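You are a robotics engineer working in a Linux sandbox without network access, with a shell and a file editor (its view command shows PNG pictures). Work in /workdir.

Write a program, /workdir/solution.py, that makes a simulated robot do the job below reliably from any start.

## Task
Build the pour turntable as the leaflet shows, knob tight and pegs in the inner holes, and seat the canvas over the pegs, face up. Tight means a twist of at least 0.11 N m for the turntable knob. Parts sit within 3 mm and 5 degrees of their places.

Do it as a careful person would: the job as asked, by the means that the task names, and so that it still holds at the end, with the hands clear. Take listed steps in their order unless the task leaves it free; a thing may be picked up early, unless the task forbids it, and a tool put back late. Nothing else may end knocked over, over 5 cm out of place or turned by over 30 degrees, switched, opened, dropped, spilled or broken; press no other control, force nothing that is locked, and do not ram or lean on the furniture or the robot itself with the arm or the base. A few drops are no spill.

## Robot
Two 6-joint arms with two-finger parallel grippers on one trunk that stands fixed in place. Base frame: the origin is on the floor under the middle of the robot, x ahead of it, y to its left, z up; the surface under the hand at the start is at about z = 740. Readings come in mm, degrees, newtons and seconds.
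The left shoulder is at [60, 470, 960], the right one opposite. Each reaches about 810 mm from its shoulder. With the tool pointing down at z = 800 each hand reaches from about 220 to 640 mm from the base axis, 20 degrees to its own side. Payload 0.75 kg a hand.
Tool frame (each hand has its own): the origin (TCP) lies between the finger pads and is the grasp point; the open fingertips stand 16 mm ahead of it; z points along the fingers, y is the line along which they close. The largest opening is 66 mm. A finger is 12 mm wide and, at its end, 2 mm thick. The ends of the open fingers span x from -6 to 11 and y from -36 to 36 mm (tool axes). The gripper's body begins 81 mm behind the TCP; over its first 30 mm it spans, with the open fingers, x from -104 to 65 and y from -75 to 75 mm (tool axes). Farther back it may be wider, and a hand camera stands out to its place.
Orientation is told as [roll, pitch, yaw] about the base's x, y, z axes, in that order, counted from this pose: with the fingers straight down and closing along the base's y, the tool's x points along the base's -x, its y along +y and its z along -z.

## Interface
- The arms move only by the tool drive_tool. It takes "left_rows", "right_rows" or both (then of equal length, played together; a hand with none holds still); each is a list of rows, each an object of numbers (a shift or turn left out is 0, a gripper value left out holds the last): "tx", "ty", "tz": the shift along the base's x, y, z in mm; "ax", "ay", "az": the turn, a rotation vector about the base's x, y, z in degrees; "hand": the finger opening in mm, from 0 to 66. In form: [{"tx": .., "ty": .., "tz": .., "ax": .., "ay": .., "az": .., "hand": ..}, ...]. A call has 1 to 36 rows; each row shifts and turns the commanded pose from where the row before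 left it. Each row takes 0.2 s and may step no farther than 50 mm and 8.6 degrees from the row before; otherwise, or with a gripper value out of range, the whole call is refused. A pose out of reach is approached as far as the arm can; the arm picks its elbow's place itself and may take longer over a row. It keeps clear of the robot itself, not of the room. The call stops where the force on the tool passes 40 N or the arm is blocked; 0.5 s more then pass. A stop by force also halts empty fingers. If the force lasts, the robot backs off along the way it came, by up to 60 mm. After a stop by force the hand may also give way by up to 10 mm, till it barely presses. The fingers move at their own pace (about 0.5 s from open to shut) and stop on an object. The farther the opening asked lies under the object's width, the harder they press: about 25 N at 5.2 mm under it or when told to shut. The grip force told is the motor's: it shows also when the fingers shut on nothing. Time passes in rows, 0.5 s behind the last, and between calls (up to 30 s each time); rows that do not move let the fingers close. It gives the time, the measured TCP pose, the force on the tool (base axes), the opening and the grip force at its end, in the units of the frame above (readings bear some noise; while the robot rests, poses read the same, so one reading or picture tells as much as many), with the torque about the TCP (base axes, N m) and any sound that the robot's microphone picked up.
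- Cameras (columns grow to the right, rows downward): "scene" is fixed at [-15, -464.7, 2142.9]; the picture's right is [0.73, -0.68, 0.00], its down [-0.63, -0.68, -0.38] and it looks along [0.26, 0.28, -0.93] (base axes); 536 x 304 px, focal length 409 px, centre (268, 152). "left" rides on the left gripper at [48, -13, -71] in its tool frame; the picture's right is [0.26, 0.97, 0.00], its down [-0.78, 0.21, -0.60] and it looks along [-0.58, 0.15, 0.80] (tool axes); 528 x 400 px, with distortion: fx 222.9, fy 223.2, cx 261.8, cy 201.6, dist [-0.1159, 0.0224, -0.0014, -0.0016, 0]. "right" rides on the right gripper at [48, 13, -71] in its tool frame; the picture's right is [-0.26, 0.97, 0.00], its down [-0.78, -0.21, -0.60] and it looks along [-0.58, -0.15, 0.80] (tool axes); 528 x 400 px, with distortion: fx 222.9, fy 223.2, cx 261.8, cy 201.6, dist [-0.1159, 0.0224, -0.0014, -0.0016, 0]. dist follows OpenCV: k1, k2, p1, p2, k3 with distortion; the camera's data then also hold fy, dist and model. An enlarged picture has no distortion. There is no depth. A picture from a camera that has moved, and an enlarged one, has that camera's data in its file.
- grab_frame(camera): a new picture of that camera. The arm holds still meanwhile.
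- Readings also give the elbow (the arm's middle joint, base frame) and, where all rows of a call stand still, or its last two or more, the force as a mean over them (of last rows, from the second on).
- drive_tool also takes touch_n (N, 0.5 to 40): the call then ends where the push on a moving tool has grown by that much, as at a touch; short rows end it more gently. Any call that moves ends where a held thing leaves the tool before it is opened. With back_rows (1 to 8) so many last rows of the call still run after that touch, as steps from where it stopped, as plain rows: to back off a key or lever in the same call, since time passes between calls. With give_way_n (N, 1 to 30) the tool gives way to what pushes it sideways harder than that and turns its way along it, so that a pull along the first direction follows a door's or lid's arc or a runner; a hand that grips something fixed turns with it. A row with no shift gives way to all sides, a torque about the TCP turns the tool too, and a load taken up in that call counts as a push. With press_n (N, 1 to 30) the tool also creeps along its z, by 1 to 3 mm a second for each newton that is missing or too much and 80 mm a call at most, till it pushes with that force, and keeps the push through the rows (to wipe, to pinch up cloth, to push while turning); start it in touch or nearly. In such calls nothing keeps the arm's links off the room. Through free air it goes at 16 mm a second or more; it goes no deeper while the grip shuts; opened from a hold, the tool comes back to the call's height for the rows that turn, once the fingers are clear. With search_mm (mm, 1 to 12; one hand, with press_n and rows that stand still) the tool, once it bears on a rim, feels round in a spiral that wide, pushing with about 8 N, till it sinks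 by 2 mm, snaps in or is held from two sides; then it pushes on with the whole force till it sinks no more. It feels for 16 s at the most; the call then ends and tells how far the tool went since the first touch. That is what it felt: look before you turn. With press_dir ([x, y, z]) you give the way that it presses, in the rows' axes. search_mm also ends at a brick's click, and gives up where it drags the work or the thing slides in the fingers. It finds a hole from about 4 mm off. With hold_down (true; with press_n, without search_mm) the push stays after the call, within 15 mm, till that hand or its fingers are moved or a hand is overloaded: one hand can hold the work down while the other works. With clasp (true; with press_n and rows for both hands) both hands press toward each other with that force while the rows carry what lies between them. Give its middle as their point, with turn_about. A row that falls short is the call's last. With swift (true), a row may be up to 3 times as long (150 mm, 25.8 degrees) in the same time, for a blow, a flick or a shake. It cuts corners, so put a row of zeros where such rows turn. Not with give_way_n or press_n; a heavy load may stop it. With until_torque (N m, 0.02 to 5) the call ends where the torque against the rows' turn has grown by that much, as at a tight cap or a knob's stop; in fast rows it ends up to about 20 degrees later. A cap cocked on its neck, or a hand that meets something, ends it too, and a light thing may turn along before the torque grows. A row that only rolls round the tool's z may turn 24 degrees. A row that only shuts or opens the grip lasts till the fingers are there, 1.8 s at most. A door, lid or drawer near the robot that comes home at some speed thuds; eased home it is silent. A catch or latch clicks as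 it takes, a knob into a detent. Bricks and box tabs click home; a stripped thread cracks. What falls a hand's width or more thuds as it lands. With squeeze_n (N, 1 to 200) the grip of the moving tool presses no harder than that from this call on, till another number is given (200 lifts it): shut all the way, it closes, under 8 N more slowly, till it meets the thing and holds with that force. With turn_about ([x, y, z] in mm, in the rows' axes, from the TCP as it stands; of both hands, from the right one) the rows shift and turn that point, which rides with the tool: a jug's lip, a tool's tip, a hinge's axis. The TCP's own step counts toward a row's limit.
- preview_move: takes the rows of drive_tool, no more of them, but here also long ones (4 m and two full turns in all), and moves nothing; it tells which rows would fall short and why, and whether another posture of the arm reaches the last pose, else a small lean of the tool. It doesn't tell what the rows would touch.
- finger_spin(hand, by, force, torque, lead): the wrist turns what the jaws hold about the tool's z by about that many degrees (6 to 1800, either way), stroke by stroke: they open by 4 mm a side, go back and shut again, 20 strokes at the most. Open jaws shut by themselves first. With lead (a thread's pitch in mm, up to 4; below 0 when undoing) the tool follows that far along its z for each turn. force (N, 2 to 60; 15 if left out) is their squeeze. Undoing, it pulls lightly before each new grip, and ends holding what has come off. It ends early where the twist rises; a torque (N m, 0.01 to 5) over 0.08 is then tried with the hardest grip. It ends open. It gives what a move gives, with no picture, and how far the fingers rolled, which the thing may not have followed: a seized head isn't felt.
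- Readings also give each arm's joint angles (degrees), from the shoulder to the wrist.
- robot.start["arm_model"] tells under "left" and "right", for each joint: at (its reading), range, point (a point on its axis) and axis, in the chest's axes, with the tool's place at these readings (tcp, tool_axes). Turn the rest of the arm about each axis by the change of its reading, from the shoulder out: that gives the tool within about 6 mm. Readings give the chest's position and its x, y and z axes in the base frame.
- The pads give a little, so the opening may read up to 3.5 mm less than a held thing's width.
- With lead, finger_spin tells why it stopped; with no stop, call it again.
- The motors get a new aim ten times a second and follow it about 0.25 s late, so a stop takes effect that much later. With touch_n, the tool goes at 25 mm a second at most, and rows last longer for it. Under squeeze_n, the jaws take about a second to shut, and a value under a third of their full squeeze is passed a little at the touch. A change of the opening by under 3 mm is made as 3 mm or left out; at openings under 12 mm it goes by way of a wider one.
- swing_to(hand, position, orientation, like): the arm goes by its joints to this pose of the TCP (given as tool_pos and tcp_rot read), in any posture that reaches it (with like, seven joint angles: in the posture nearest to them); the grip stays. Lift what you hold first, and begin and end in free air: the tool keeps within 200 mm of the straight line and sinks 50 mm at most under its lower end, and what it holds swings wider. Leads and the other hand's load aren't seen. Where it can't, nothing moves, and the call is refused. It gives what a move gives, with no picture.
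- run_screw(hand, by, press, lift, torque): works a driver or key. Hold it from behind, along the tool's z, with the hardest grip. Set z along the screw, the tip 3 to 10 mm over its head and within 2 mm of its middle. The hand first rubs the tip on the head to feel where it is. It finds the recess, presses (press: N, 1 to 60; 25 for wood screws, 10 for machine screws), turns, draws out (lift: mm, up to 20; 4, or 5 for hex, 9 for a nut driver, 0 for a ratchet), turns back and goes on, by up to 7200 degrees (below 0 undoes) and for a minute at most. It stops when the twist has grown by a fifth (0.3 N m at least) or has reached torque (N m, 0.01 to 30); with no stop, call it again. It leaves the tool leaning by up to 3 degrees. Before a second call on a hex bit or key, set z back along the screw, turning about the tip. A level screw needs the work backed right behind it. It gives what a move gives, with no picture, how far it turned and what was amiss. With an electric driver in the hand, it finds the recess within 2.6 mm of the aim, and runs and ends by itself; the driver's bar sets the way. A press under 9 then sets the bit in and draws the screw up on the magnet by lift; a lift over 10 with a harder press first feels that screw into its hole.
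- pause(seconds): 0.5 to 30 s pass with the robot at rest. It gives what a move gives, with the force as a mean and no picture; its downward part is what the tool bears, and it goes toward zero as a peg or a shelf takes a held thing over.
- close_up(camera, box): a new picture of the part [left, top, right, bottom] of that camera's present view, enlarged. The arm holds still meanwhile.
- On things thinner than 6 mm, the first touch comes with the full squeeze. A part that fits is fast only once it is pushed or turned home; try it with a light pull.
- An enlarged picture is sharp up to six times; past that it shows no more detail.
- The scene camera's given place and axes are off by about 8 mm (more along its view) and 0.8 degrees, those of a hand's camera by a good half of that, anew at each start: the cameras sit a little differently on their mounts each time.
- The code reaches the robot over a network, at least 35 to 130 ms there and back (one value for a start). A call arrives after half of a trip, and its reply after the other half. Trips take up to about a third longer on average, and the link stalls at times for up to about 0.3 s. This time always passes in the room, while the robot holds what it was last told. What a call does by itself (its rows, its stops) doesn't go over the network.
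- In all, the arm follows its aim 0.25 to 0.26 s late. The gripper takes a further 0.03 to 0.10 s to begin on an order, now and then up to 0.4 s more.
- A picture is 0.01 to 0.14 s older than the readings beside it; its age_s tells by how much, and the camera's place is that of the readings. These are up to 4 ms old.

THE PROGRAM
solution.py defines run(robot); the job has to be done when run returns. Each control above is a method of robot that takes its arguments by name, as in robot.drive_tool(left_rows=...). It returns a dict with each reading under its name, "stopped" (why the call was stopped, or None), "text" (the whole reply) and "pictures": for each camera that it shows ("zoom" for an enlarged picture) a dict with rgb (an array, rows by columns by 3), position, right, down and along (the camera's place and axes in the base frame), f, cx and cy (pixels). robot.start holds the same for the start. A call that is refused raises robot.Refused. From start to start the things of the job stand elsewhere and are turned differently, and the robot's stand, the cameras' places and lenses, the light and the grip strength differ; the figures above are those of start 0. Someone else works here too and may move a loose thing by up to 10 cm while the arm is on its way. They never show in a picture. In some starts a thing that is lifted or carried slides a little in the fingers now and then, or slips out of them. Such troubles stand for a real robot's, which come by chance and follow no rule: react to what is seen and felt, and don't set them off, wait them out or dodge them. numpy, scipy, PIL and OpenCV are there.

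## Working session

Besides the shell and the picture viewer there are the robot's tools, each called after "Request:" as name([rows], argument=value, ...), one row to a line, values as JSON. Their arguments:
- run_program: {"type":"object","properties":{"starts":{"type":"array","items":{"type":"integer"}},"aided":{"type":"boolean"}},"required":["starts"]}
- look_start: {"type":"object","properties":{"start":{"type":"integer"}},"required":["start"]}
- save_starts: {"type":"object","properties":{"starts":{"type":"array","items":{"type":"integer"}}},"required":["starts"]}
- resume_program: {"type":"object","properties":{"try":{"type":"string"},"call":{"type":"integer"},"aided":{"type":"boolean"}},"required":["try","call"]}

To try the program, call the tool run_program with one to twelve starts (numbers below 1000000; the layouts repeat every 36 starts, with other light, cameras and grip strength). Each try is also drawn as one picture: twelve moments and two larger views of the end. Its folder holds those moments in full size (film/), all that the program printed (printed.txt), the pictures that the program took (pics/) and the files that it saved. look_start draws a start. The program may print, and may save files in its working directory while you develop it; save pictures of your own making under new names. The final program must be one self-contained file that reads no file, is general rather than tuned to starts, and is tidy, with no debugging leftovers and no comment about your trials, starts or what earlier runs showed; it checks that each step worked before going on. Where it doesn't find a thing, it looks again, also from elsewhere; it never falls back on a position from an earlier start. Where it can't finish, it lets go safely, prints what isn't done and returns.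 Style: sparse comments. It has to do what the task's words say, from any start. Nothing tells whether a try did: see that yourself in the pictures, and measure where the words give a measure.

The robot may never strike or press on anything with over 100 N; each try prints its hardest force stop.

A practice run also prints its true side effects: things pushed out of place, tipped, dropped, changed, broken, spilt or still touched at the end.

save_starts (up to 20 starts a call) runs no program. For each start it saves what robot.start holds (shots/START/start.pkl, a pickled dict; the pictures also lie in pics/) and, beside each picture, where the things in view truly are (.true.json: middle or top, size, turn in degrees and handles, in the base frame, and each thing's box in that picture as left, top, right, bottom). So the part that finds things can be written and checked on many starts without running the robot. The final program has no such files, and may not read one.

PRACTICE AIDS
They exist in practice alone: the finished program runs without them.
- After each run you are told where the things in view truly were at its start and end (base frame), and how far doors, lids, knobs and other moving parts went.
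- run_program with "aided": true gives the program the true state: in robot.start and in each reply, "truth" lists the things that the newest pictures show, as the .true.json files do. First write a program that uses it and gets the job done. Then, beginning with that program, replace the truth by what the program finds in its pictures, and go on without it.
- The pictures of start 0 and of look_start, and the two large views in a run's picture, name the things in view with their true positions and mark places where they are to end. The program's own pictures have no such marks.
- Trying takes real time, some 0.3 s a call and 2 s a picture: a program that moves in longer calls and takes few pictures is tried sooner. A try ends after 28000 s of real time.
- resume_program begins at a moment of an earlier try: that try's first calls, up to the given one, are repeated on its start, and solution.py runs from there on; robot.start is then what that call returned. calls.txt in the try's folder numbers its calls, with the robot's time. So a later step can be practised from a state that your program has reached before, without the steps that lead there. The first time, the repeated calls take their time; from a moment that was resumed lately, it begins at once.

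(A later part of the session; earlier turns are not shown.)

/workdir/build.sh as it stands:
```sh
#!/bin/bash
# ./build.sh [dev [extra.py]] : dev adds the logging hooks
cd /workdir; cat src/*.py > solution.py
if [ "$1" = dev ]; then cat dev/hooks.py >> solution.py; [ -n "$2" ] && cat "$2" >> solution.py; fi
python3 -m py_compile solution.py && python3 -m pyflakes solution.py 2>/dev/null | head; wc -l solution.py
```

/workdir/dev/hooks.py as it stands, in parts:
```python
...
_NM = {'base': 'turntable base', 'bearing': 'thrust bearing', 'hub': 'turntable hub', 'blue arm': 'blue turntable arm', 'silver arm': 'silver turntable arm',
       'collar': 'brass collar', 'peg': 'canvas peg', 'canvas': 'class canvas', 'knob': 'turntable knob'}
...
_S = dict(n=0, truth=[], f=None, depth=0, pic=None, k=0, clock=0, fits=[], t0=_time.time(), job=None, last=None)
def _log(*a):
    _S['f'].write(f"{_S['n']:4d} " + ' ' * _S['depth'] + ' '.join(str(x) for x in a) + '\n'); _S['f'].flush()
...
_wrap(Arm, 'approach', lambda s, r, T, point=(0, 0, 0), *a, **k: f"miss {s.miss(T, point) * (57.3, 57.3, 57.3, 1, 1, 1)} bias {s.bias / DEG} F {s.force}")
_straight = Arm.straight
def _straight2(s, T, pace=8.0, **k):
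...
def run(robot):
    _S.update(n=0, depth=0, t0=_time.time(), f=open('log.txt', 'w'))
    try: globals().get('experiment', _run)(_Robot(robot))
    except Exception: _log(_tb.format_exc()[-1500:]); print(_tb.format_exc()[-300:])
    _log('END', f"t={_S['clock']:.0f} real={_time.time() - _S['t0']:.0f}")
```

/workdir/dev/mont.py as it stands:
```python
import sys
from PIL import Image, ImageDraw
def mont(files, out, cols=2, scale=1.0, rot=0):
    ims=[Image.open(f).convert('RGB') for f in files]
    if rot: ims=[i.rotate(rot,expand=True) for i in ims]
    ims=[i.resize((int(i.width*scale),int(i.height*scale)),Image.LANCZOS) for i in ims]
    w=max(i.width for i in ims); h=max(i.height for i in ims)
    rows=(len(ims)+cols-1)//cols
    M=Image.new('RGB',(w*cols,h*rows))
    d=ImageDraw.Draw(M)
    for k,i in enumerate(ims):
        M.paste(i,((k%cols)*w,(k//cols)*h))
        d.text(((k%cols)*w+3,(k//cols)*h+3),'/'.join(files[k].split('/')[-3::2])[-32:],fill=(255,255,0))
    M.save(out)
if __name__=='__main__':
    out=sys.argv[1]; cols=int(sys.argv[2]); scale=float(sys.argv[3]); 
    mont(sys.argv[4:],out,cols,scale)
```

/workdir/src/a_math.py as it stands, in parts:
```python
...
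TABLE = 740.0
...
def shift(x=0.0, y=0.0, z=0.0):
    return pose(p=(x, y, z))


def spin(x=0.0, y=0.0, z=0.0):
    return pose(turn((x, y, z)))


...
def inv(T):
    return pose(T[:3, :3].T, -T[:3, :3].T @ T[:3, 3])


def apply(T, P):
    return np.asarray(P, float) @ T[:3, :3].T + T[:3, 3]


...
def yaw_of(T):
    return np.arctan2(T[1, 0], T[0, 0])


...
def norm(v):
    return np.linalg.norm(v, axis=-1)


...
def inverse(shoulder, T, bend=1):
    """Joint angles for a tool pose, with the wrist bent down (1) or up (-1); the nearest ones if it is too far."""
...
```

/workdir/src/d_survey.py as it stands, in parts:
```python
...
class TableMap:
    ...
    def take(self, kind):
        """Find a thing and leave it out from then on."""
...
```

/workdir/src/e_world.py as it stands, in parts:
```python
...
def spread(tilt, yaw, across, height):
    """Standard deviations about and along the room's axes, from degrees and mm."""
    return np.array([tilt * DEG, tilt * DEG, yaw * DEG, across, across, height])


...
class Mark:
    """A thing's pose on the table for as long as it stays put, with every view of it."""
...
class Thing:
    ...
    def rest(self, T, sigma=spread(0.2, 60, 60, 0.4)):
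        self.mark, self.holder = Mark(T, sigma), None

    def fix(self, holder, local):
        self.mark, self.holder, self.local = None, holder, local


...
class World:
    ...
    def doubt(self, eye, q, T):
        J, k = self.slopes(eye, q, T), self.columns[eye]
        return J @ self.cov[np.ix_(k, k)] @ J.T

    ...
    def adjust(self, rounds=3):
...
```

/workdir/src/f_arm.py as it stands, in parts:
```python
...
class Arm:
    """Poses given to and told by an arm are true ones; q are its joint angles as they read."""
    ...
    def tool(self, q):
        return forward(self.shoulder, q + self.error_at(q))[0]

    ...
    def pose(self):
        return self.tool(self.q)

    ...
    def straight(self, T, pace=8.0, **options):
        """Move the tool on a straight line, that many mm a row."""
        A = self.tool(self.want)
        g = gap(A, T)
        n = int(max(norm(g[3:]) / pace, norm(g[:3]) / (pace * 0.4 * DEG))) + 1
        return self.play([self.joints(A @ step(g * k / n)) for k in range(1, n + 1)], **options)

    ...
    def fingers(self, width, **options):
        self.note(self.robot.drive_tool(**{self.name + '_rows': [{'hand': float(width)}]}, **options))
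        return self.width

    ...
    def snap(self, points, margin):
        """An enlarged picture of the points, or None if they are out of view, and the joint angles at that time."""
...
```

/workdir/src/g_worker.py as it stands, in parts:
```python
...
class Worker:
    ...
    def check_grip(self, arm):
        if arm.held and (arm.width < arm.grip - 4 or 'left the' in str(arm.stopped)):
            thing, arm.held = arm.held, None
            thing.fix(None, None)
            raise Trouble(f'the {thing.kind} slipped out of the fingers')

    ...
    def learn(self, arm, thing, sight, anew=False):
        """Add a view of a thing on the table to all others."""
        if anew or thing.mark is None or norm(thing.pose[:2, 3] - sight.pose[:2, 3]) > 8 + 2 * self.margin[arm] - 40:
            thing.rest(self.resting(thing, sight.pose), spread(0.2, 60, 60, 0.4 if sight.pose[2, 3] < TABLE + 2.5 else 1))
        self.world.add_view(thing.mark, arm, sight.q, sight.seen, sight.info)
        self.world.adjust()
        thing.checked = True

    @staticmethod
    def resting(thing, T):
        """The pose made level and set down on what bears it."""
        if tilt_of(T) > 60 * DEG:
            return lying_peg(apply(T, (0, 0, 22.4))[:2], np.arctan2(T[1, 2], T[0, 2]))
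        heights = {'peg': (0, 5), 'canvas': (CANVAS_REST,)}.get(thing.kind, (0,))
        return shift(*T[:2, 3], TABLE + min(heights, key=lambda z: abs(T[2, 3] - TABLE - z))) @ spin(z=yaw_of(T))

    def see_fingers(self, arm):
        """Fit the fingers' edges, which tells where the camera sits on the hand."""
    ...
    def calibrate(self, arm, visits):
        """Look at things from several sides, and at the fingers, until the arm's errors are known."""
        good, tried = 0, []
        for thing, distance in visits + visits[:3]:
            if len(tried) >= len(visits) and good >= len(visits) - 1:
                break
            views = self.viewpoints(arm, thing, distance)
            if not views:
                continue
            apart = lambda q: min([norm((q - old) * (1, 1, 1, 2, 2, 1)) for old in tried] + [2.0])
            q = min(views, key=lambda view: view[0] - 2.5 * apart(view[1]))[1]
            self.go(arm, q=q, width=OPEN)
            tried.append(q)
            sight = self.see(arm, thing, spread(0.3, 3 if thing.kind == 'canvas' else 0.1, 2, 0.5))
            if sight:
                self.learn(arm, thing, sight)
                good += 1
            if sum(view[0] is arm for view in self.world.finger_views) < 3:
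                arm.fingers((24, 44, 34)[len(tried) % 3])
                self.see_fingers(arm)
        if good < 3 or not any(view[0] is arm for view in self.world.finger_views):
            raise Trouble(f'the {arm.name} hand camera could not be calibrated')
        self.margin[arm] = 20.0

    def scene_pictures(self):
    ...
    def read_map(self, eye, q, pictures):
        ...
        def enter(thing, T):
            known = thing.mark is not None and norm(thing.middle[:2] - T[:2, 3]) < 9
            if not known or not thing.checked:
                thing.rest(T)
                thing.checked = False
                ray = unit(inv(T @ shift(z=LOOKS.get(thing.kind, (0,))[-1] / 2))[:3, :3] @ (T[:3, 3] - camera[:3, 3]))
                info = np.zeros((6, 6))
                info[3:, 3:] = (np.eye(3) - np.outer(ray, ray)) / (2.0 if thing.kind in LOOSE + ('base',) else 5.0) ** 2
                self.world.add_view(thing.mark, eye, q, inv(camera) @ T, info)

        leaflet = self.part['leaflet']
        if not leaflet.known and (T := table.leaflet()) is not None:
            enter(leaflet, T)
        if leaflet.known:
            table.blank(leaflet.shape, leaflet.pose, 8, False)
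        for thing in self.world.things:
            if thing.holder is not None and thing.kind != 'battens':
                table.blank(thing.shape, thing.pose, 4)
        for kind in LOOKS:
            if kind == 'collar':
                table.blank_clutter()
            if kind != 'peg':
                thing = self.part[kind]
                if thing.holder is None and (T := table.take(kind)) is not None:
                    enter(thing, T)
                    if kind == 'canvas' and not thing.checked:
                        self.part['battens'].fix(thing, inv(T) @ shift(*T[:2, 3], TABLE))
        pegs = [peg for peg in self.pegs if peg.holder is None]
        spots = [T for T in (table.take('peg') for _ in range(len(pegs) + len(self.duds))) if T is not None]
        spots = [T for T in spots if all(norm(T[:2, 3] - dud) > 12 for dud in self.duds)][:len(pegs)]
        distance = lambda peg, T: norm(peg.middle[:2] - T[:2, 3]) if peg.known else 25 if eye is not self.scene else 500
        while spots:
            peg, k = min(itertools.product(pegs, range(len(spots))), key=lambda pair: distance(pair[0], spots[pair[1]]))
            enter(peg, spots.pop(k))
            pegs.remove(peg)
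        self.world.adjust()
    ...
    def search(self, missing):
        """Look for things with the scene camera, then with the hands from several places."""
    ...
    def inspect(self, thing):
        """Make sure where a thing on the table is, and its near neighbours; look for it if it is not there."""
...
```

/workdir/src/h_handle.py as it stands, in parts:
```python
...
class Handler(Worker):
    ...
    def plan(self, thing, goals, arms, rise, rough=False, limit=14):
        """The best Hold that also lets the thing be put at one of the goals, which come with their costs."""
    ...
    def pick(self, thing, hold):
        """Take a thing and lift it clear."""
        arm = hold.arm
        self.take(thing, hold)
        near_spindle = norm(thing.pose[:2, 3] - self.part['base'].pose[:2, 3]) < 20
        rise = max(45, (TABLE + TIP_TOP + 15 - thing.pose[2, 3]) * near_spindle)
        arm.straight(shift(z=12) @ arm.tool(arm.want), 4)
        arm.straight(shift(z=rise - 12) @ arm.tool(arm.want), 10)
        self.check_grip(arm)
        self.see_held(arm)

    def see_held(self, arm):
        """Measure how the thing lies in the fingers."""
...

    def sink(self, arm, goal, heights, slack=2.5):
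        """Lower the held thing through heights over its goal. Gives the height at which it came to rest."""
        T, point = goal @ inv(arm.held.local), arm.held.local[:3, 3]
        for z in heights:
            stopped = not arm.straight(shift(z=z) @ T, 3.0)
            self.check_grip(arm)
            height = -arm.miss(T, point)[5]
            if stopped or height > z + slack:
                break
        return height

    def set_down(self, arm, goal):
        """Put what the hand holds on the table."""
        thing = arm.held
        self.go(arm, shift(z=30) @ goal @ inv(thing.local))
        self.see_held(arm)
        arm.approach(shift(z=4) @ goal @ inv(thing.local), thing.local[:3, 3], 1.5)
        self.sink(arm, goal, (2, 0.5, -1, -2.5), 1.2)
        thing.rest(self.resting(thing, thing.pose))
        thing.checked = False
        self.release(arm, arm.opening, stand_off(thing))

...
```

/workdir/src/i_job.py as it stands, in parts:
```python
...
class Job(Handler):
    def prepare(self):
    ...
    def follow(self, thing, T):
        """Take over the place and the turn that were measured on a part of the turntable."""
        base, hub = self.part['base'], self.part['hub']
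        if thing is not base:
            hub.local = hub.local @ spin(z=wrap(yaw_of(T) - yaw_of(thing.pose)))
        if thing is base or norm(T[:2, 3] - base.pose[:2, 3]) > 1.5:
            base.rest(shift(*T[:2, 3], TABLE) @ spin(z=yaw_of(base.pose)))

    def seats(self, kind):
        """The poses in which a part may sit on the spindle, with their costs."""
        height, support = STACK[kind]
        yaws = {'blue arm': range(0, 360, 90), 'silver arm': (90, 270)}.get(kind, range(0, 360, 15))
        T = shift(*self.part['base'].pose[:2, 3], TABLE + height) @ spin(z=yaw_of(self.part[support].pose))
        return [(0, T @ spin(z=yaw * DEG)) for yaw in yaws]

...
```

View /workdir/view/a.png

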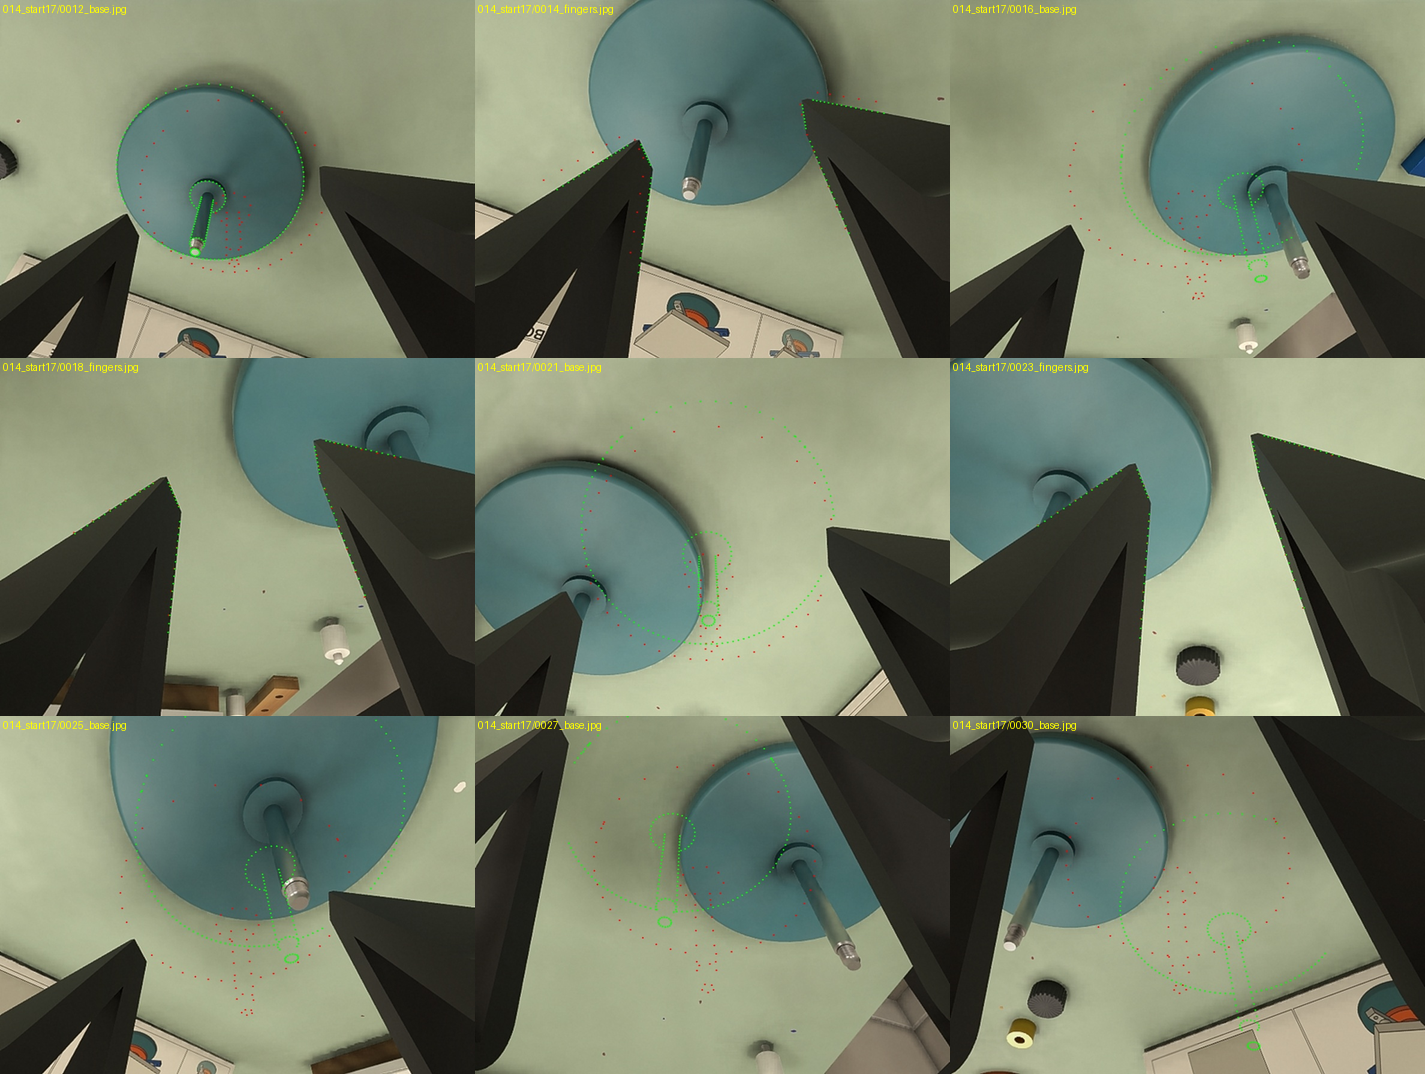

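```bash
cd /workdir && python3 - <<'EOF'
p='/workdir/src/g_worker.py'; s=open(p).read()
s=s.replace("""        if anew or thing.mark is None or norm(thing.pose[:2, 3] - sight.pose[:2, 3]) > 8 + 2 * self.margin[arm] - 40:
            thing.rest(self.resting(thing, sight.pose), spread(0.2, 60, 60, 0.4 if sight.pose[2, 3] < TABLE + 2.5 else 1))
""","""        doubt = np.diag(self.world.doubt(arm, sight.q, thing.pose) + thing.mark.cov)[3:].max()
        if anew or norm(thing.pose[:2, 3] - sight.pose[:2, 3]) > 3 + 3 * np.sqrt(doubt):
            thing.rest(self.resting(thing, sight.pose), spread(0.2, 60, 60, 0.4))
""")
s=s.replace("""        for thing, distance in visits + visits[:3]:
            if len(tried) >= len(visits) and good >= len(visits) - 1:
                break
""","""        for thing, distance in visits * 2:
            if good >= len(visits):
                break
""")
s=s.replace("""                good += 1
            if sum(view[0] is arm for view in self.world.finger_views) < 3:
                arm.fingers((24, 44, 34)[len(tried) % 3])
                self.see_fingers(arm)
""","""                good += 1
            if sum(view[0] is arm for view in self.world.finger_views) < 2:
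                arm.fingers((24, 44)[len(tried) % 2])
                self.see_fingers(arm)
            if not sight:
                thing.fix(None, None)
                self.search([thing])
""")
s=s.replace("""                    if kind == 'canvas' and not thing.checked:
                        self.part['battens'].fix(thing, inv(T) @ shift(*T[:2, 3], TABLE))
""","")
s=s.replace("""        self.world.adjust()

    def survey(self):""","""        self.world.adjust()
        self.place_battens()

    def place_battens(self):
        canvas = self.part['canvas']
        if canvas.mark and not self.part['battens'].checked:
            self.part['battens'].rest(shift(*canvas.pose[:2, 3], TABLE))

    def survey(self):""")
s=s.replace("if thing.holder is not None and thing.kind != 'battens':","if thing.holder is not None:")
open(p,'w').write(s)
p='/workdir/dev/hooks.py'; s=open(p).read()
s=s.replace("""except Exception: _log(_tb.format_exc()[-1500:]); print(_tb.format_exc()[-300:])""","""except Exception as e: _log('CRASH', repr(e), [(f.name, f.lineno) for f in _tb.extract_tb(e.__traceback__) if f.name != 'g']); print(repr(e)[:200])""")
open(p,'w').write(s)
EOF
./build.sh dev
```

```text
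1686 solution.py
```

Request:
run_program(starts=[17], aided=true)

```text
start 17: the program ran to its end; ended at 130 s after 76 calls; force stops 0; side effects: none; picture: runs/015_start17/film.png
truly, at the start (base frame, mm): turntable base middle [443.0, -101.0, 790.0], turned -35.0 degrees; thrust bearing middle [482.0, -425.0, 746.0], turned -157.0 degrees; turntable hub middle [598.0, -463.0, 756.0], turned 20.0 degrees; blue turntable arm middle [285.0, -297.0, 746.0], turned -87.0 degrees; silver turntable arm middle [361.0, -424.0, 746.0], turned 85.0 degrees; brass collar middle [518.0, -349.0, 746.0], turned -176.0 degrees; canvas peg middle [266.0, 457.0, 762.0], turned 124.0 degrees; canvas peg middle [285.0, 335.0, 767.0], turned -90.0 degrees; canvas peg middle [332.0, 262.0, 762.0], turned 55.0 degrees; canvas peg middle [295.0, 74.0, 762.0], turned -85.0 degrees; class canvas middle [465.0, 310.0, 793.0], turned -90.0 degrees; turntable knob middle [497.0, -288.0, 747.0], turned -62.0 degrees
truly, at the end (base frame, mm): turntable base middle [494.0, -92.0, 790.0], turned -23.0 degrees; thrust bearing middle [480.0, -423.0, 746.0], turned -159.0 degrees; turntable hub middle [598.0, -463.0, 756.0], turned 20.0 degrees; blue turntable arm middle [285.0, -297.0, 746.0], turned -87.0 degrees; silver turntable arm middle [361.0, -424.0, 746.0], turned 85.0 degrees; brass collar middle [518.0, -349.0, 746.0], turned -176.0 degrees; canvas peg middle [266.0, 457.0, 762.0], turned 124.0 degrees; canvas peg middle [285.0, 335.0, 767.0], turned -90.0 degrees; canvas peg middle [332.0, 262.0, 762.0], turned 55.0 degrees; canvas peg middle [295.0, 74.0, 762.0], turned -85.0 degrees; class canvas middle [465.0, 310.0, 793.0], turned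 -90.0 degrees; turntable knob middle [497.0, -288.0, 747.0], turned -62.0 degrees; box of nitrile gloves middle [830.0, -530.0, 773.0], turned -70.0 degrees; turntable leaflet middle [731.0, -72.0, 873.0], turned -96.0 degrees
Trying again: the bearing slipped out of the fingers.
AttributeError("'NoneType' object has no attribute 'pose'")
```

```bash
cd /workdir && cut -c1-420 $(ls -d runs/* | tail -1)/log.txt | grep -v 'learn' | head -70
```

```text
  10 read_map base[435, -82] bear[476, -404] hub[588, -439] blue[279, -278] silv[354, -404] coll[509, -327] knob[489, -268] canv[456, 331] rack[276, 330] leaf[628, -39] peg[288, 94] peg[325, 284] peg[256, 482] peg[278, 359]
  10 calibrate right
  12  see r base share 0.89 n 198 d 269 off 22.7 err [-9.7 -4.8 -4.6] tilt 4.6/0
  14  see_fingers share 0.98 n 80 d 89 off 3.6 cam [-0.3 -0.3 -0.2  0.2 -1.8 -2.1]
  16  see r base share 0.11 n 174 d 260 off 20.2 FAILED
  18  see_fingers share 0.98 n 80 d 89 off 1.0 cam [-0.3 -0.2 -0.1  0.1 -1.7 -2.5]
  25  read_map base[491, -88] bear[480, -422] hub[594, -457] blue[283, -294] silv[358, -423] coll[513, -345] knob[493, -284] canv[461, 314] rack[280, 314] leaf[633, -57] peg[292, 78] peg[329, 268] peg[262, 466] peg[282, 341]
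  27  see r base share 0.93 n 184 d 266 off 6.4 err [-8.2  2.9 -2.9] tilt 1.1/0
  29  see r base share 0.94 n 178 d 231 off 4.0 err [-3.1  2.  -0.4] tilt 0.9/0
  31  see r base share 0.94 n 203 d 272 off 2.6 err [-2.   2.8  0.3] tilt 0.3/0
  33  see r base share 0.93 n 185 d 271 off 0.8 err [-3.5  3.5  0.2] tilt 0.2/0
  33 calibrate right dq [ 2.3  0.4 -0.3 -4.8 -0.7 -3.5] sag [0.0, -0.0, 0.01, -0.3, 0.12, -0.0]
  33 calibrate left
  36  see l canvas share 0.96 n 191 d 316 off 12.1 err [ 4.1 -0.  -7.8] yaw 2.0 tilt 1.6/0
  38  see_fingers share 0.98 n 80 d 97 off 6.6 cam [ -0.    0.    0.1  -1.3  -2.3 -10.4]
  40  see l canvas share 0.99 n 182 d 294 off 6.2 err [ 1.6 -0.2  1.5] yaw 1.3 tilt 0.7/0
  42  see_fingers share 0.85 n 80 d 93 off 3.6 cam [ 0.  -0.3  0.1 -0.6 -2.4 -9.7]
  44  see l base share 0.93 n 183 d 296 off 5.6 err [3.3 3.7 1.6] tilt 0.2/0
  46  see l canvas share 0.98 n 184 d 294 off 0.5 err [-1.5  1.   0.2] yaw -0.2 tilt 0.3/0
  48  see l base share 0.90 n 178 d 271 off 1.7 err [0.8 1.6 0.5] tilt 0.2/0
  48 calibrate left dq [-0.5 -0.6  0.2  1.7  0.4  1.1] sag [0.0, 0.06, 0.06, 0.23, -0.28, 0.0]
  55 read_map base[493, -90] bear[482, -422] hub[596, -459] blue[285, -296] silv[360, -423] coll[515, -347] knob[495, -286] canv[462, 311] rack[282, 312] leaf[635, -58] peg[294, 76] peg[331, 266] peg[264, 464] peg[284, 341]
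  55 attempt stack ['bearing'] t=102 real=73
  55  inspect bearing
  57   see r bearing share 0.88 n 132 d 171 off 2.2 err [ 2.2  1.8 -0.6] tilt 0.1/0
  58   see r hub share 0.84 n 224 d 256 off 3.9 err [ 2.7  3.1 -1.2] yaw 0.5 tilt 0.2/0
  59   see r collar no fit FAILED
  59  plan bearing right cost 0.5 lean 9 open 52 q [  5.  31. 109.   3.  32.  12.] -> [492. -90. 769.] q [39. 51. 62.  6. 59. -3.]
  61  see r bearing share 0.87 n 131 d 141 off 0.6 err [ 1.9  1.5 -0.3] tilt 0.1/0
  73  approach miss [-0.  -0.4  0.1  0.3 -0.9  0.6] bias [ 0.1  0.2 -1.2 -0.2  0.8  0. ] F [-5.6  0.2  1.7]
  74  take width 30.8
  76  STOPPED stopped in row 4 (right hand): the held thing left the tool; the commanded pose is now the measured one
  76  TEXT ['stopped in row 4 (right hand): the held thing left the tool; the commanded pose is now the measured one']
  76 CRASH AttributeError("'NoneType' object has no attribute 'pose'") [('run', 1684), ('run', 1585), ('attempt', 1497), ('stack', 1563), ('fetch', 1551), ('plan', 1342), ('holds', 1329), ('grasps', 1293), ('pose', 619)]
  76 END t=130 real=89
```

```bash
cd /workdir && cat > dev/x1.py <<'EOF'
def shot(arm, name, P=None, margin=25):
    pic, _ = arm.snap(apply(arm.pose, [(0, 0, 10), (10, 20, 16), (-10, -20, 16)]) if P is None else P, margin)
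    cv2.imwrite(f"x_{_S['n']:04d}_{name}.jpg", pic.rgb[..., ::-1])
def tr(name): return [(t['centre'], t['tilt']) for t in _S['truth'] if t['name'] == _NM[name]]
def experiment(robot):
    job = Job(robot); job.prepare(); arm = job.right
    for kind in ('bearing', 'collar'):
        thing = job.part[kind]; job.inspect(thing)
        hold = job.plan(thing, job.seats(kind), [arm], 90); job.take(thing, hold)
        shot(arm, 'shut'); _log(arm.pose[:3, 3], arm.width, _S['last'].get('right_gripper_force'), tr(kind))
        for k in range(5):
            arm.straight(shift(z=10) @ arm.tool(arm.want), 4); f = _S['last'].get('right_gripper_force'); shot(arm, 'lift'); _log(arm.pose[:3, 3], arm.width, f, arm.force, tr(kind))
        if arm.width > 10:
            job.see_held(arm); job.set_down(arm, shift(*thing.pose[:2, 3], TABLE))
        else:
            arm.held = None; thing.rest(shift(*thing.pose[:2, 3], TABLE))
EOF
./build.sh dev dev/x1.py
```

```text
1702 solution.py
```

Request:
run_program(starts=[17], aided=true)

```text
start 17: the program ran to its end; ended at 170 s after 130 calls; force stops 0; side effects: none; picture: runs/016_start17/film.png
truly, at the start (base frame, mm): turntable base middle [443.0, -101.0, 790.0], turned -35.0 degrees; thrust bearing middle [482.0, -425.0, 746.0], turned -157.0 degrees; turntable hub middle [598.0, -463.0, 756.0], turned 20.0 degrees; blue turntable arm middle [285.0, -297.0, 746.0], turned -87.0 degrees; silver turntable arm middle [361.0, -424.0, 746.0], turned 85.0 degrees; brass collar middle [518.0, -349.0, 746.0], turned -176.0 degrees; canvas peg middle [266.0, 457.0, 762.0], turned 124.0 degrees; canvas peg middle [285.0, 335.0, 767.0], turned -90.0 degrees; canvas peg middle [332.0, 262.0, 762.0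], turned 55.0 degrees; canvas peg middle [295.0, 74.0, 762.0], turned -85.0 degrees; class canvas middle [465.0, 310.0, 793.0], turned -90.0 degrees; turntable knob middle [497.0, -288.0, 747.0], turned -62.0 degrees
truly, at the end (base frame, mm): turntable base middle [443.0, -101.0, 790.0], turned -35.0 degrees; thrust bearing middle [484.0, -425.0, 746.0], turned -156.0 degrees; turntable hub middle [598.0, -463.0, 756.0], turned 20.0 degrees; blue turntable arm middle [285.0, -297.0, 746.0], turned -87.0 degrees; silver turntable arm middle [361.0, -424.0, 746.0], turned 85.0 degrees; brass collar middle [516.0, -350.0, 746.0], turned -176.0 degrees; canvas peg middle [266.0, 457.0, 762.0], turned 124.0 degrees; canvas peg middle [285.0, 335.0, 767.0], turned -90.0 degrees; canvas peg middle [332.0, 262.0, 762.0], turned 55.0 degrees; canvas peg middle [295.0, 74.0, 762.0], turned -85.0 degrees; class canvas middle [465.0, 310.0, 793.0], turned -90.0 degrees; turntable knob middle [497.0, -288.0, 747.0], turned -62.0 degrees; turntable leaflet middle [731.0, -72.0, 873.0], turned -96.0 degrees; box of nitrile gloves middle [830.0, -530.0, 773.0], turned -70.0 degrees
```

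```bash
cd /workdir && R=$(ls -d runs/* | tail -1); cut -c1-320 $R/log.txt | grep -v 'learn' | sed -n '/inspect/,$p'; python3 dev/mont.py view/a.png 4 0.6 $(ls $R/x_*.jpg | sed -n '1p;2p;4p;6p;7p;8p;10p;12p')
```

```text
  48 inspect bearing
  50  see r bearing share 0.89 n 132 d 172 off 2.6 err [ 0.7  2.4 -1. ] tilt 0.2/0
  51  see r hub share 0.81 n 225 d 257 off 4.9 err [ 1.5  3.8 -1.7] yaw 0.2 tilt 0.2/0
  52  see r collar no fit FAILED
  52 plan bearing right cost 0.4 lean 0 open 52 q [  4.  35. 101.   5.  45.  -5.] -> [ 441. -100.  769.] q [42. 48. 67.  5. 66. -1.]
  54 see r bearing share 0.89 n 129 d 140 off 0.6 err [ 1.   1.9 -0.3] tilt 0.1/0
  60 approach miss [ 0.   0.3  0.  -0.6  0.1 -0.9] bias [-0.   0.  -0.5  0.1 -0.2  0. ] F [-2.8 -0.5  2.2]
  61 take width 32.7
  62 [ 488.5 -422.4  759. ] 32.7 None [([483.0, -425.0, 746.0], 0)]
  64 [ 489.1 -422.   767.8] 32.7 21.5 [ 1.5  0.2 -4.1] [([484.0, -425.0, 755.0], 0)]
  66 [ 490.2 -422.   778.5] 32.7 21.9 [ 3.   0.3 -4. ] [([485.0, -425.0, 766.0], 1)]
  68 [ 488.2 -422.3  786. ] 32.7 22.4 [-0.9  0.4 -5. ] [([482.0, -425.0, 773.0], 0)]
  70 [ 487.7 -422.1  796.5] 32.7 21.9 [-0.4  0.9 -5.1] [([482.0, -425.0, 783.0], 0)]
  72 [ 487.4 -422.   805.8] 32.7 21.8 [-2.3 -1.2 -4.5] [([482.0, -425.0, 793.0], 0)]
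  73 see r bearing share 0.96 n 102 d 102 off 0.1 err [ 0.1  0.6 -0.3] tilt 0.1/0 moved [-0.2  0.   0.   0.1  0.  -0.1]
  75 see r bearing share 0.96 n 102 d 102 off 0.0 err [0.9 1.2 0.6] tilt 0.2/0 moved [-0.  0.  0.  0. -0. -0.]
  80 approach miss [ 0.1 -0.1  0.1  0.1  0.3  1.1] bias [ 0.   0.2 -0.7  0.1 -0.1 -0.1] F [-1.8 -1.   1. ]
  84 sink -> 0.2 | dz -0.5 -0.2 0.8 2.7 | Fz 1.4 1.9 3.6 5.5 | lat 0.6 0.6 1.0 1.3 | Fxy 3.3 3.2 3.6 4.5
  86 inspect collar
  89  see r collar share 0.96 n 134 d 172 off 3.7 err [-0.1  2.1 -0.2] tilt 0.2/0
  90  see r bearing share 0.91 n 131 d 165 off 1.3 err [ 0.6  1.7 -0.4] tilt 0.2/0
  91  see r knob share 0.65 n 33 d 181 off 2.1 err [-1.   0.6 -0.2] tilt 0.1/0
  91 plan collar right cost 0.1 lean 0 open 44 q [13. 41. 87.  5. 52. 33.] -> [ 441. -100.  820.] q [ 42.  44.  65.   5.  72. -15.]
  93 see r collar share 0.94 n 132 d 138 off 0.5 err [-0.5  2.5 -0. ] tilt 0.1/0
 104 approach miss [ 0.3 -0.5 -0.  -0.5  0.3 -0.1] bias [-0.2  0.2 -1.2  0.1  1.3 -0.4] F [-4.5 -1.7  1.2]
 105 take width 23.4
 106 [ 522.4 -347.7  758.2] 23.4 None [([518.0, -349.0, 746.0], 0)]
 108 [ 523.1 -347.8  769.8] 23.4 22.0 [ 1.   0.5 -3.9] [([519.0, -349.0, 757.0], 0)]
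 110 [ 523.1 -348.2  779.9] 23.4 21.6 [ 2.5  0.6 -4.3] [([519.0, -349.0, 768.0], 0)]
 112 [ 521.6 -348.1  788.3] 23.4 21.7 [-0.9 -0.3 -3.8] [([517.0, -349.0, 776.0], 0)]
 114 [ 521.5 -348.2  798.2] 23.4 22.0 [ 0.3  0.  -4.1] [([517.0, -349.0, 786.0], 0)]
 116 [ 520.8 -348.7  807.3] 23.4 22.4 [ 0.5  0.4 -4.2] [([516.0, -349.0, 795.0], 0)]
 117 see r collar share 0.99 n 88 d 102 off 0.4 err [-0.6  1.6  0.2] tilt 0.4/0 moved [ 0.   0.1 -0.  -0.4  0.1  0.1]
 119 see r collar share 0.99 n 88 d 102 off 0.0 err [-0.2  1.8 -0.3] tilt 0.2/0 moved [-0. -0. -0. -0.  0.  0.]
 124 approach miss [ 0.2 -0.2  0.2  1.3  0.2  0.8] bias [-0.1 -0.1 -0.1  0.1 -0.1 -0.3] F [-1.3 -0.9  2.5]
 128 sink -> 0.1 | dz -0.2 -0.3 1.1 2.6 | Fz 2.0 3.7 7.1 9.6 | lat 1.2 1.1 0.6 0.3 | Fxy 1.9 2.2 2.7 3.1
 130 END t=170 real=112
```

View /workdir/view/a.png

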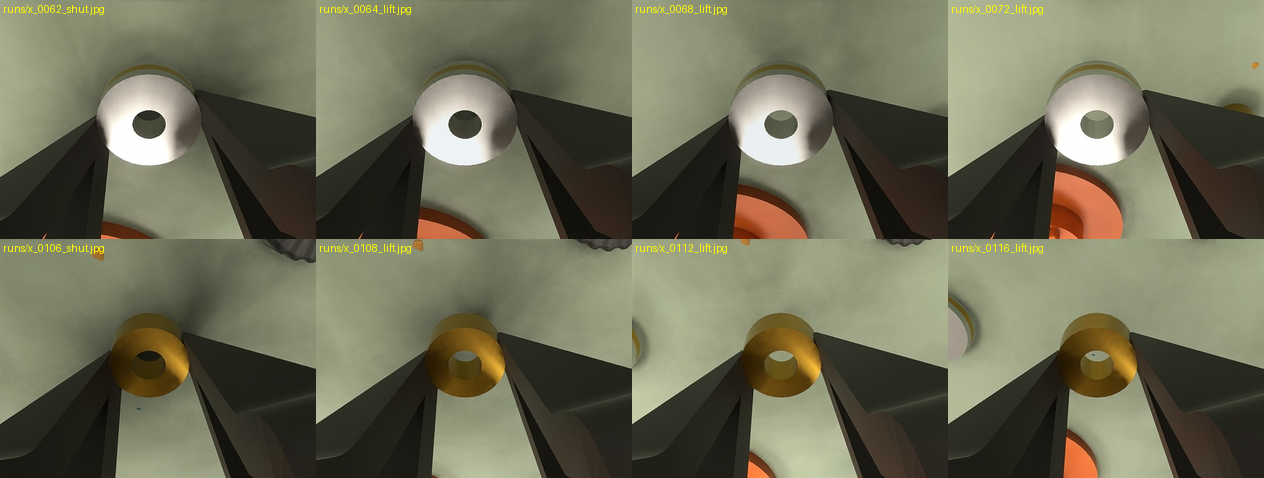

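```bash
cd /workdir && python3 - <<'EOF'
p='/workdir/src/g_worker.py'; s=open(p).read()
s=s.replace("""            thing, arm.held = arm.held, None
            thing.fix(None, None)
""","""            thing, arm.held = arm.held, None
            thing.rest(self.resting(thing, thing.pose))
""")
s=s.replace("""'left the' in""","""'left the tool' in""")
s=s.replace("""                thing.rest(T)
                thing.checked = False
""","""                thing.rest(T)
""")
open(p,'w').write(s)
p='/workdir/src/e_world.py'; s=open(p).read()
s=s.replace("""        self.mark, self.holder = Mark(T, sigma), None
""","""        self.mark, self.holder, self.checked = Mark(T, sigma), None, False
""")
open(p,'w').write(s)
p='/workdir/src/h_handle.py'; s=open(p).read()
s=s.replace("""        thing.rest(self.resting(thing, thing.pose))
        thing.checked = False
""","""        thing.rest(self.resting(thing, thing.pose))
""")
s=s.replace("""        arm.straight(shift(z=12) @ arm.tool(arm.want), 4)
        arm.straight(shift(z=rise - 12) @ arm.tool(arm.want), 10)
        self.check_grip(arm)
""","""        for z, pace in ((12, 4), (rise - 12, 8)):
            arm.straight(shift(z=z) @ arm.tool(arm.want), pace)
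            self.check_grip(arm)
""")
open(p,'w').write(s)
p='/workdir/src/i_job.py'; s=open(p).read()
s=s.replace("""            base.rest(shift(*T[:2, 3], TABLE) @ spin(z=yaw_of(base.pose)))
""","""            base.rest(shift(*T[:2, 3], TABLE) @ spin(z=yaw_of(base.pose)))
            base.checked = True
""")
open(p,'w').write(s)
EOF
cat > dev/L <<'EOF'
#!/bin/bash
# dev/L [n-th last run] [from-pattern] [width]
R=$(ls -dt /workdir/runs/* | sed -n "${1:-1}p"); echo $R
grep -v ' learn' $R/log.txt | sed -n "/${2:-attempt}/,\$p" | cut -c1-${3:-520} | sed 's/  */ /g; s/\[ /[/g; s/ \]/]/g'
EOF
chmod +x dev/L; ./build.sh dev
```

```text
1685 solution.py
```

Request:
run_program(starts=[17], aided=true)

```text
start 17: the program ran to its end; ended at 191 s after 130 calls; force stops 0; side effects: sp bearing is still touched; picture: runs/017_start17/film.png
truly, at the start (base frame, mm): turntable base middle [443.0, -101.0, 790.0], turned -35.0 degrees; thrust bearing middle [482.0, -425.0, 746.0], turned -157.0 degrees; turntable hub middle [598.0, -463.0, 756.0], turned 20.0 degrees; blue turntable arm middle [285.0, -297.0, 746.0], turned -87.0 degrees; silver turntable arm middle [361.0, -424.0, 746.0], turned 85.0 degrees; brass collar middle [518.0, -349.0, 746.0], turned -176.0 degrees; canvas peg middle [266.0, 457.0, 762.0], turned 124.0 degrees; canvas peg middle [285.0, 335.0, 767.0], turned -90.0 degrees; canvas peg middle [332.0, 262.0, 762.0], turned 55.0 degrees; canvas peg middle [295.0, 74.0, 762.0], turned -85.0 degrees; class canvas middle [465.0, 310.0, 793.0], turned -90.0 degrees; turntable knob middle [497.0, -288.0, 747.0], turned -62.0 degrees
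truly, at the end (base frame, mm): turntable base middle [443.0, -101.0, 790.0], turned -35.0 degrees; thrust bearing middle [443.0, -101.0, 871.0], turned -172.0 degrees; turntable hub middle [598.0, -463.0, 756.0], turned 20.0 degrees; blue turntable arm middle [285.0, -297.0, 746.0], turned -87.0 degrees; silver turntable arm middle [361.0, -424.0, 746.0], turned 85.0 degrees; brass collar middle [518.0, -349.0, 746.0], turned -176.0 degrees; canvas peg middle [266.0, 457.0, 762.0], turned 124.0 degrees; canvas peg middle [285.0, 335.0, 767.0], turned -90.0 degrees; canvas peg middle [332.0, 262.0, 762.0], turned 55.0 degrees; canvas peg middle [295.0, 74.0, 762.0], turned -85.0 degrees; class canvas middle [465.0, 310.0, 793.0], turned -90.0 degrees; turntable knob middle [497.0, -288.0, 747.0], turned -62.0 degrees; turntable leaflet middle [731.0, -72.0, 873.0], turned -96.0 degrees
Trying again: the bearing stuck 74 mm above its seat.
Trouble('the bearing stuck 73 mm above its seat')
```

```bash
cd /workdir && dev/L
```

```text
/workdir/runs/017_start17
 48 attempt stack ['bearing'] t=99 real=61
 48 inspect bearing
 50 see r bearing share 0.86 n 132 d 173 off 4.7 err [1. 2.4 -0.4] tilt 0.1/0
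 51 see r hub share 0.84 n 225 d 258 off 2.5 err [1.5 3.6 -1.3] yaw 0.4 tilt 0.2/0
 52 see r collar no fit FAILED
 52 plan bearing right cost 0.4 lean 0 open 52 q [4. 35. 101. 5. 45. -5.] -> [440. -100. 769.] q [42. 48. 67. 5. 66. 4.]
 54 see r bearing share 0.89 n 129 d 140 off 0.3 err [1. 2. 0.] tilt 0.1/0
 60 approach miss [-0.1 0.1 0. 0.2 0.4 -0.4] bias [0. 0.2 -0.3 -0.1 -0.2 0.1] F [-2.1 0.5 1.1]
 61 take width 32.7
 64 see r bearing share 0.96 n 98 d 102 off 0.3 err [0.5 1.6 0.3] tilt 0.3/0 moved [-0. 0. -0. -0.2 -0. 0.3]
 66 see r base share 0.99 n 131 d 216 off 1.0 err [-3.2 0.5 0.7] tilt 0.1/0
 68 see r bearing share 0.96 n 99 d 102 off 0.0 err [-3.6 -0.5 1.1] tilt 0.7/1 moved [0. 0.1 -0. 0. 0. -0.]
 79 approach miss [0.3 -0.5 0.2 1. 0.5 0.2] bias [-0.1 0.2 -1.3 0.2 1.1 0.1] F [-5.6 -5.3 -0.9]
 80 sink -> 73.8 | dz 2.8 | Fz 0.0 | lat 0.9 | Fxy 4.1
 83 see r bearing share 0.95 n 98 d 102 off 0.1 err [-0.5 1.1 0.5] tilt 0.0/0 moved [0.1 -0. 0. -0. -0. 0.1]
 88 approach miss [0.2 -0.1 0.5 0.3 1.4 0.5] bias [0.1 -0. -0.5 -0.2 -0.1 0.4] F [-1.7 -0.7 1.7]
 91 sink -> 0.8 | dz -0.1 0.3 1.8 | Fz 0.5 2.9 5.3 | lat 1.4 1.4 1.1 | Fxy 3.8 3.9 5.6
 93 inspect bearing
 96 see r bearing share 0.87 n 132 d 168 off 0.9 err [-0.5 1.7 0.6] tilt 0.1/0
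 97 see r silver arm share 0.83 n 180 d 182 off 2.2 err [0.6 0.3 -0.7] yaw 0.9 tilt 0.1/0
 98 see r collar share 0.98 n 134 d 216 off 1.7 err [0. 2.9 0.4] tilt 0.2/0
 99 see r knob share 0.71 n 61 d 203 off 0.8 err [-0.5 2. -0.5] tilt 0.2/0
 99 plan bearing right cost 0.4 lean 0 open 52 q [17. 32. 107. 5. 42. -7.] -> [440. -100. 769.] q [42. 48. 67. 5. 65. 22.]
 101 see r bearing share 0.87 n 129 d 140 off 0.7 err [-0. 1. 0.4] tilt 0.1/0
 108 approach miss [0. 0. 0.1 -0.1 0. 1.3] bias [-0. 0.1 0.2 0.2 -0.4 -0.4] F [-3.1 -1.1 2.6]
 109 take width 31.6
 112 see r bearing share 0.95 n 98 d 100 off 1.1 err [0.1 0.8 0.4] tilt 0.2/0 moved [0.1 -0.1 -0. -0.4 -0.3 0.9]
 114 see r base share 0.99 n 125 d 213 off 0.5 err [-3.5 0.6 0.5] tilt 0.1/0
 116 see r bearing share 0.96 n 98 d 100 off 0.0 err [-3.7 -0.4 1.7] tilt 0.6/0 moved [-0.1 0.1 -0. -0. -0. 0.]
 127 approach miss [0.1 -0.1 -0.2 0.4 -0.1 0.9] bias [-0.1 -0.2 -0.6 0. 0.4 0.1] F [0.4 1.2 0.7]
 129 sink -> 72.5 | dz 1.7 4.0 | Fz 1.5 2.0 | lat 0.3 1.4 | Fxy 1.9 2.3
 130 TROUBLE the bearing stuck 73 mm above its seat
 130 CRASH Trouble('the bearing stuck 73 mm above its seat') [('run', 1683), ('run', 1584), ('attempt', 1495), ('stack', 1574)]
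 130 END t=191 real=126
```

```bash
cd /workdir && python3 - <<'EOF'
p='/workdir/src/h_handle.py'; s=open(p).read()
s=s.replace("def sink(self, arm, goal, heights, slack=2.5):","def sink(self, arm, goal, heights, limit=9.0):")
s=s.replace("if stopped or height > z + slack:","if stopped or (height > z + 1 and arm.force[2] > limit):")
s=s.replace("(2, 0.5, -1, -2.5), 1.2)","(2, 0.5, -1, -2.5, -4), 4.5)")
open(p,'w').write(s)
p='/workdir/dev/hooks.py'; s=open(p).read()
s=s.replace("_straight = Arm.straight","""_note = Arm.note
def _note2(s, reply):
    aim = getattr(s, 'aim', None); r = _note(s, reply)
    if aim is not None: _S.setdefault('joints', []).append((_S['n'], s.side, inverse(s.shoulder, aim, s.bend), s.q, s.want, s.force, _S['clock'], s.held and s.held.kind))
    return r
Arm.note = _note2
_straight = Arm.straight""")
s=s.replace("    _log('END'","    _pk.dump(_S.get('joints'), open('joints.pkl', 'wb')); _S['joints'] = []\n    _log('END'")
open(p,'w').write(s)
EOF
./build.sh dev
```

```text
1692 solution.py
```

Request:
run_program(starts=[17], aided=true)

```text
start 17: the program ran to its end; ended at 266 s after 188 calls; force stops 0; side effects: sp hub is still touched; picture: runs/018_start17/film.png
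truly, at the start (base frame, mm): turntable base middle [443.0, -101.0, 790.0], turned -35.0 degrees; thrust bearing middle [482.0, -425.0, 746.0], turned -157.0 degrees; turntable hub middle [598.0, -463.0, 756.0], turned 20.0 degrees; blue turntable arm middle [285.0, -297.0, 746.0], turned -87.0 degrees; silver turntable arm middle [361.0, -424.0, 746.0], turned 85.0 degrees; brass collar middle [518.0, -349.0, 746.0], turned -176.0 degrees; canvas peg middle [266.0, 457.0, 762.0], turned 124.0 degrees; canvas peg middle [285.0, 335.0, 767.0], turned -90.0 degrees; canvas peg middle [332.0, 262.0, 762.0], turned 55.0 degrees; canvas peg middle [295.0, 74.0, 762.0], turned -85.0 degrees; class canvas middle [465.0, 310.0, 793.0], turned -90.0 degrees; turntable knob middle [497.0, -288.0, 747.0], turned -62.0 degrees
truly, at the end (base frame, mm): turntable base middle [443.0, -101.0, 790.0], turned -35.0 degrees; turntable hub middle [444.0, -100.0, 885.0], turned 1.0 degrees; blue turntable arm middle [285.0, -297.0, 746.0], turned -87.0 degrees; silver turntable arm middle [361.0, -424.0, 746.0], turned 85.0 degrees; brass collar middle [518.0, -349.0, 746.0], turned -176.0 degrees; canvas peg middle [266.0, 457.0, 762.0], turned 124.0 degrees; canvas peg middle [285.0, 335.0, 767.0], turned -90.0 degrees; canvas peg middle [332.0, 262.0, 762.0], turned 55.0 degrees; canvas peg middle [295.0, 74.0, 762.0], turned -85.0 degrees; class canvas middle [465.0, 310.0, 793.0], turned -90.0 degrees; turntable knob middle [497.0, -288.0, 747.0], turned -62.0 degrees; turntable leaflet middle [731.0, -72.0, 873.0], turned -96.0 degrees
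Trying again: the hub stuck 60 mm above its seat.
Trouble('the hub stuck 59 mm above its seat')
```

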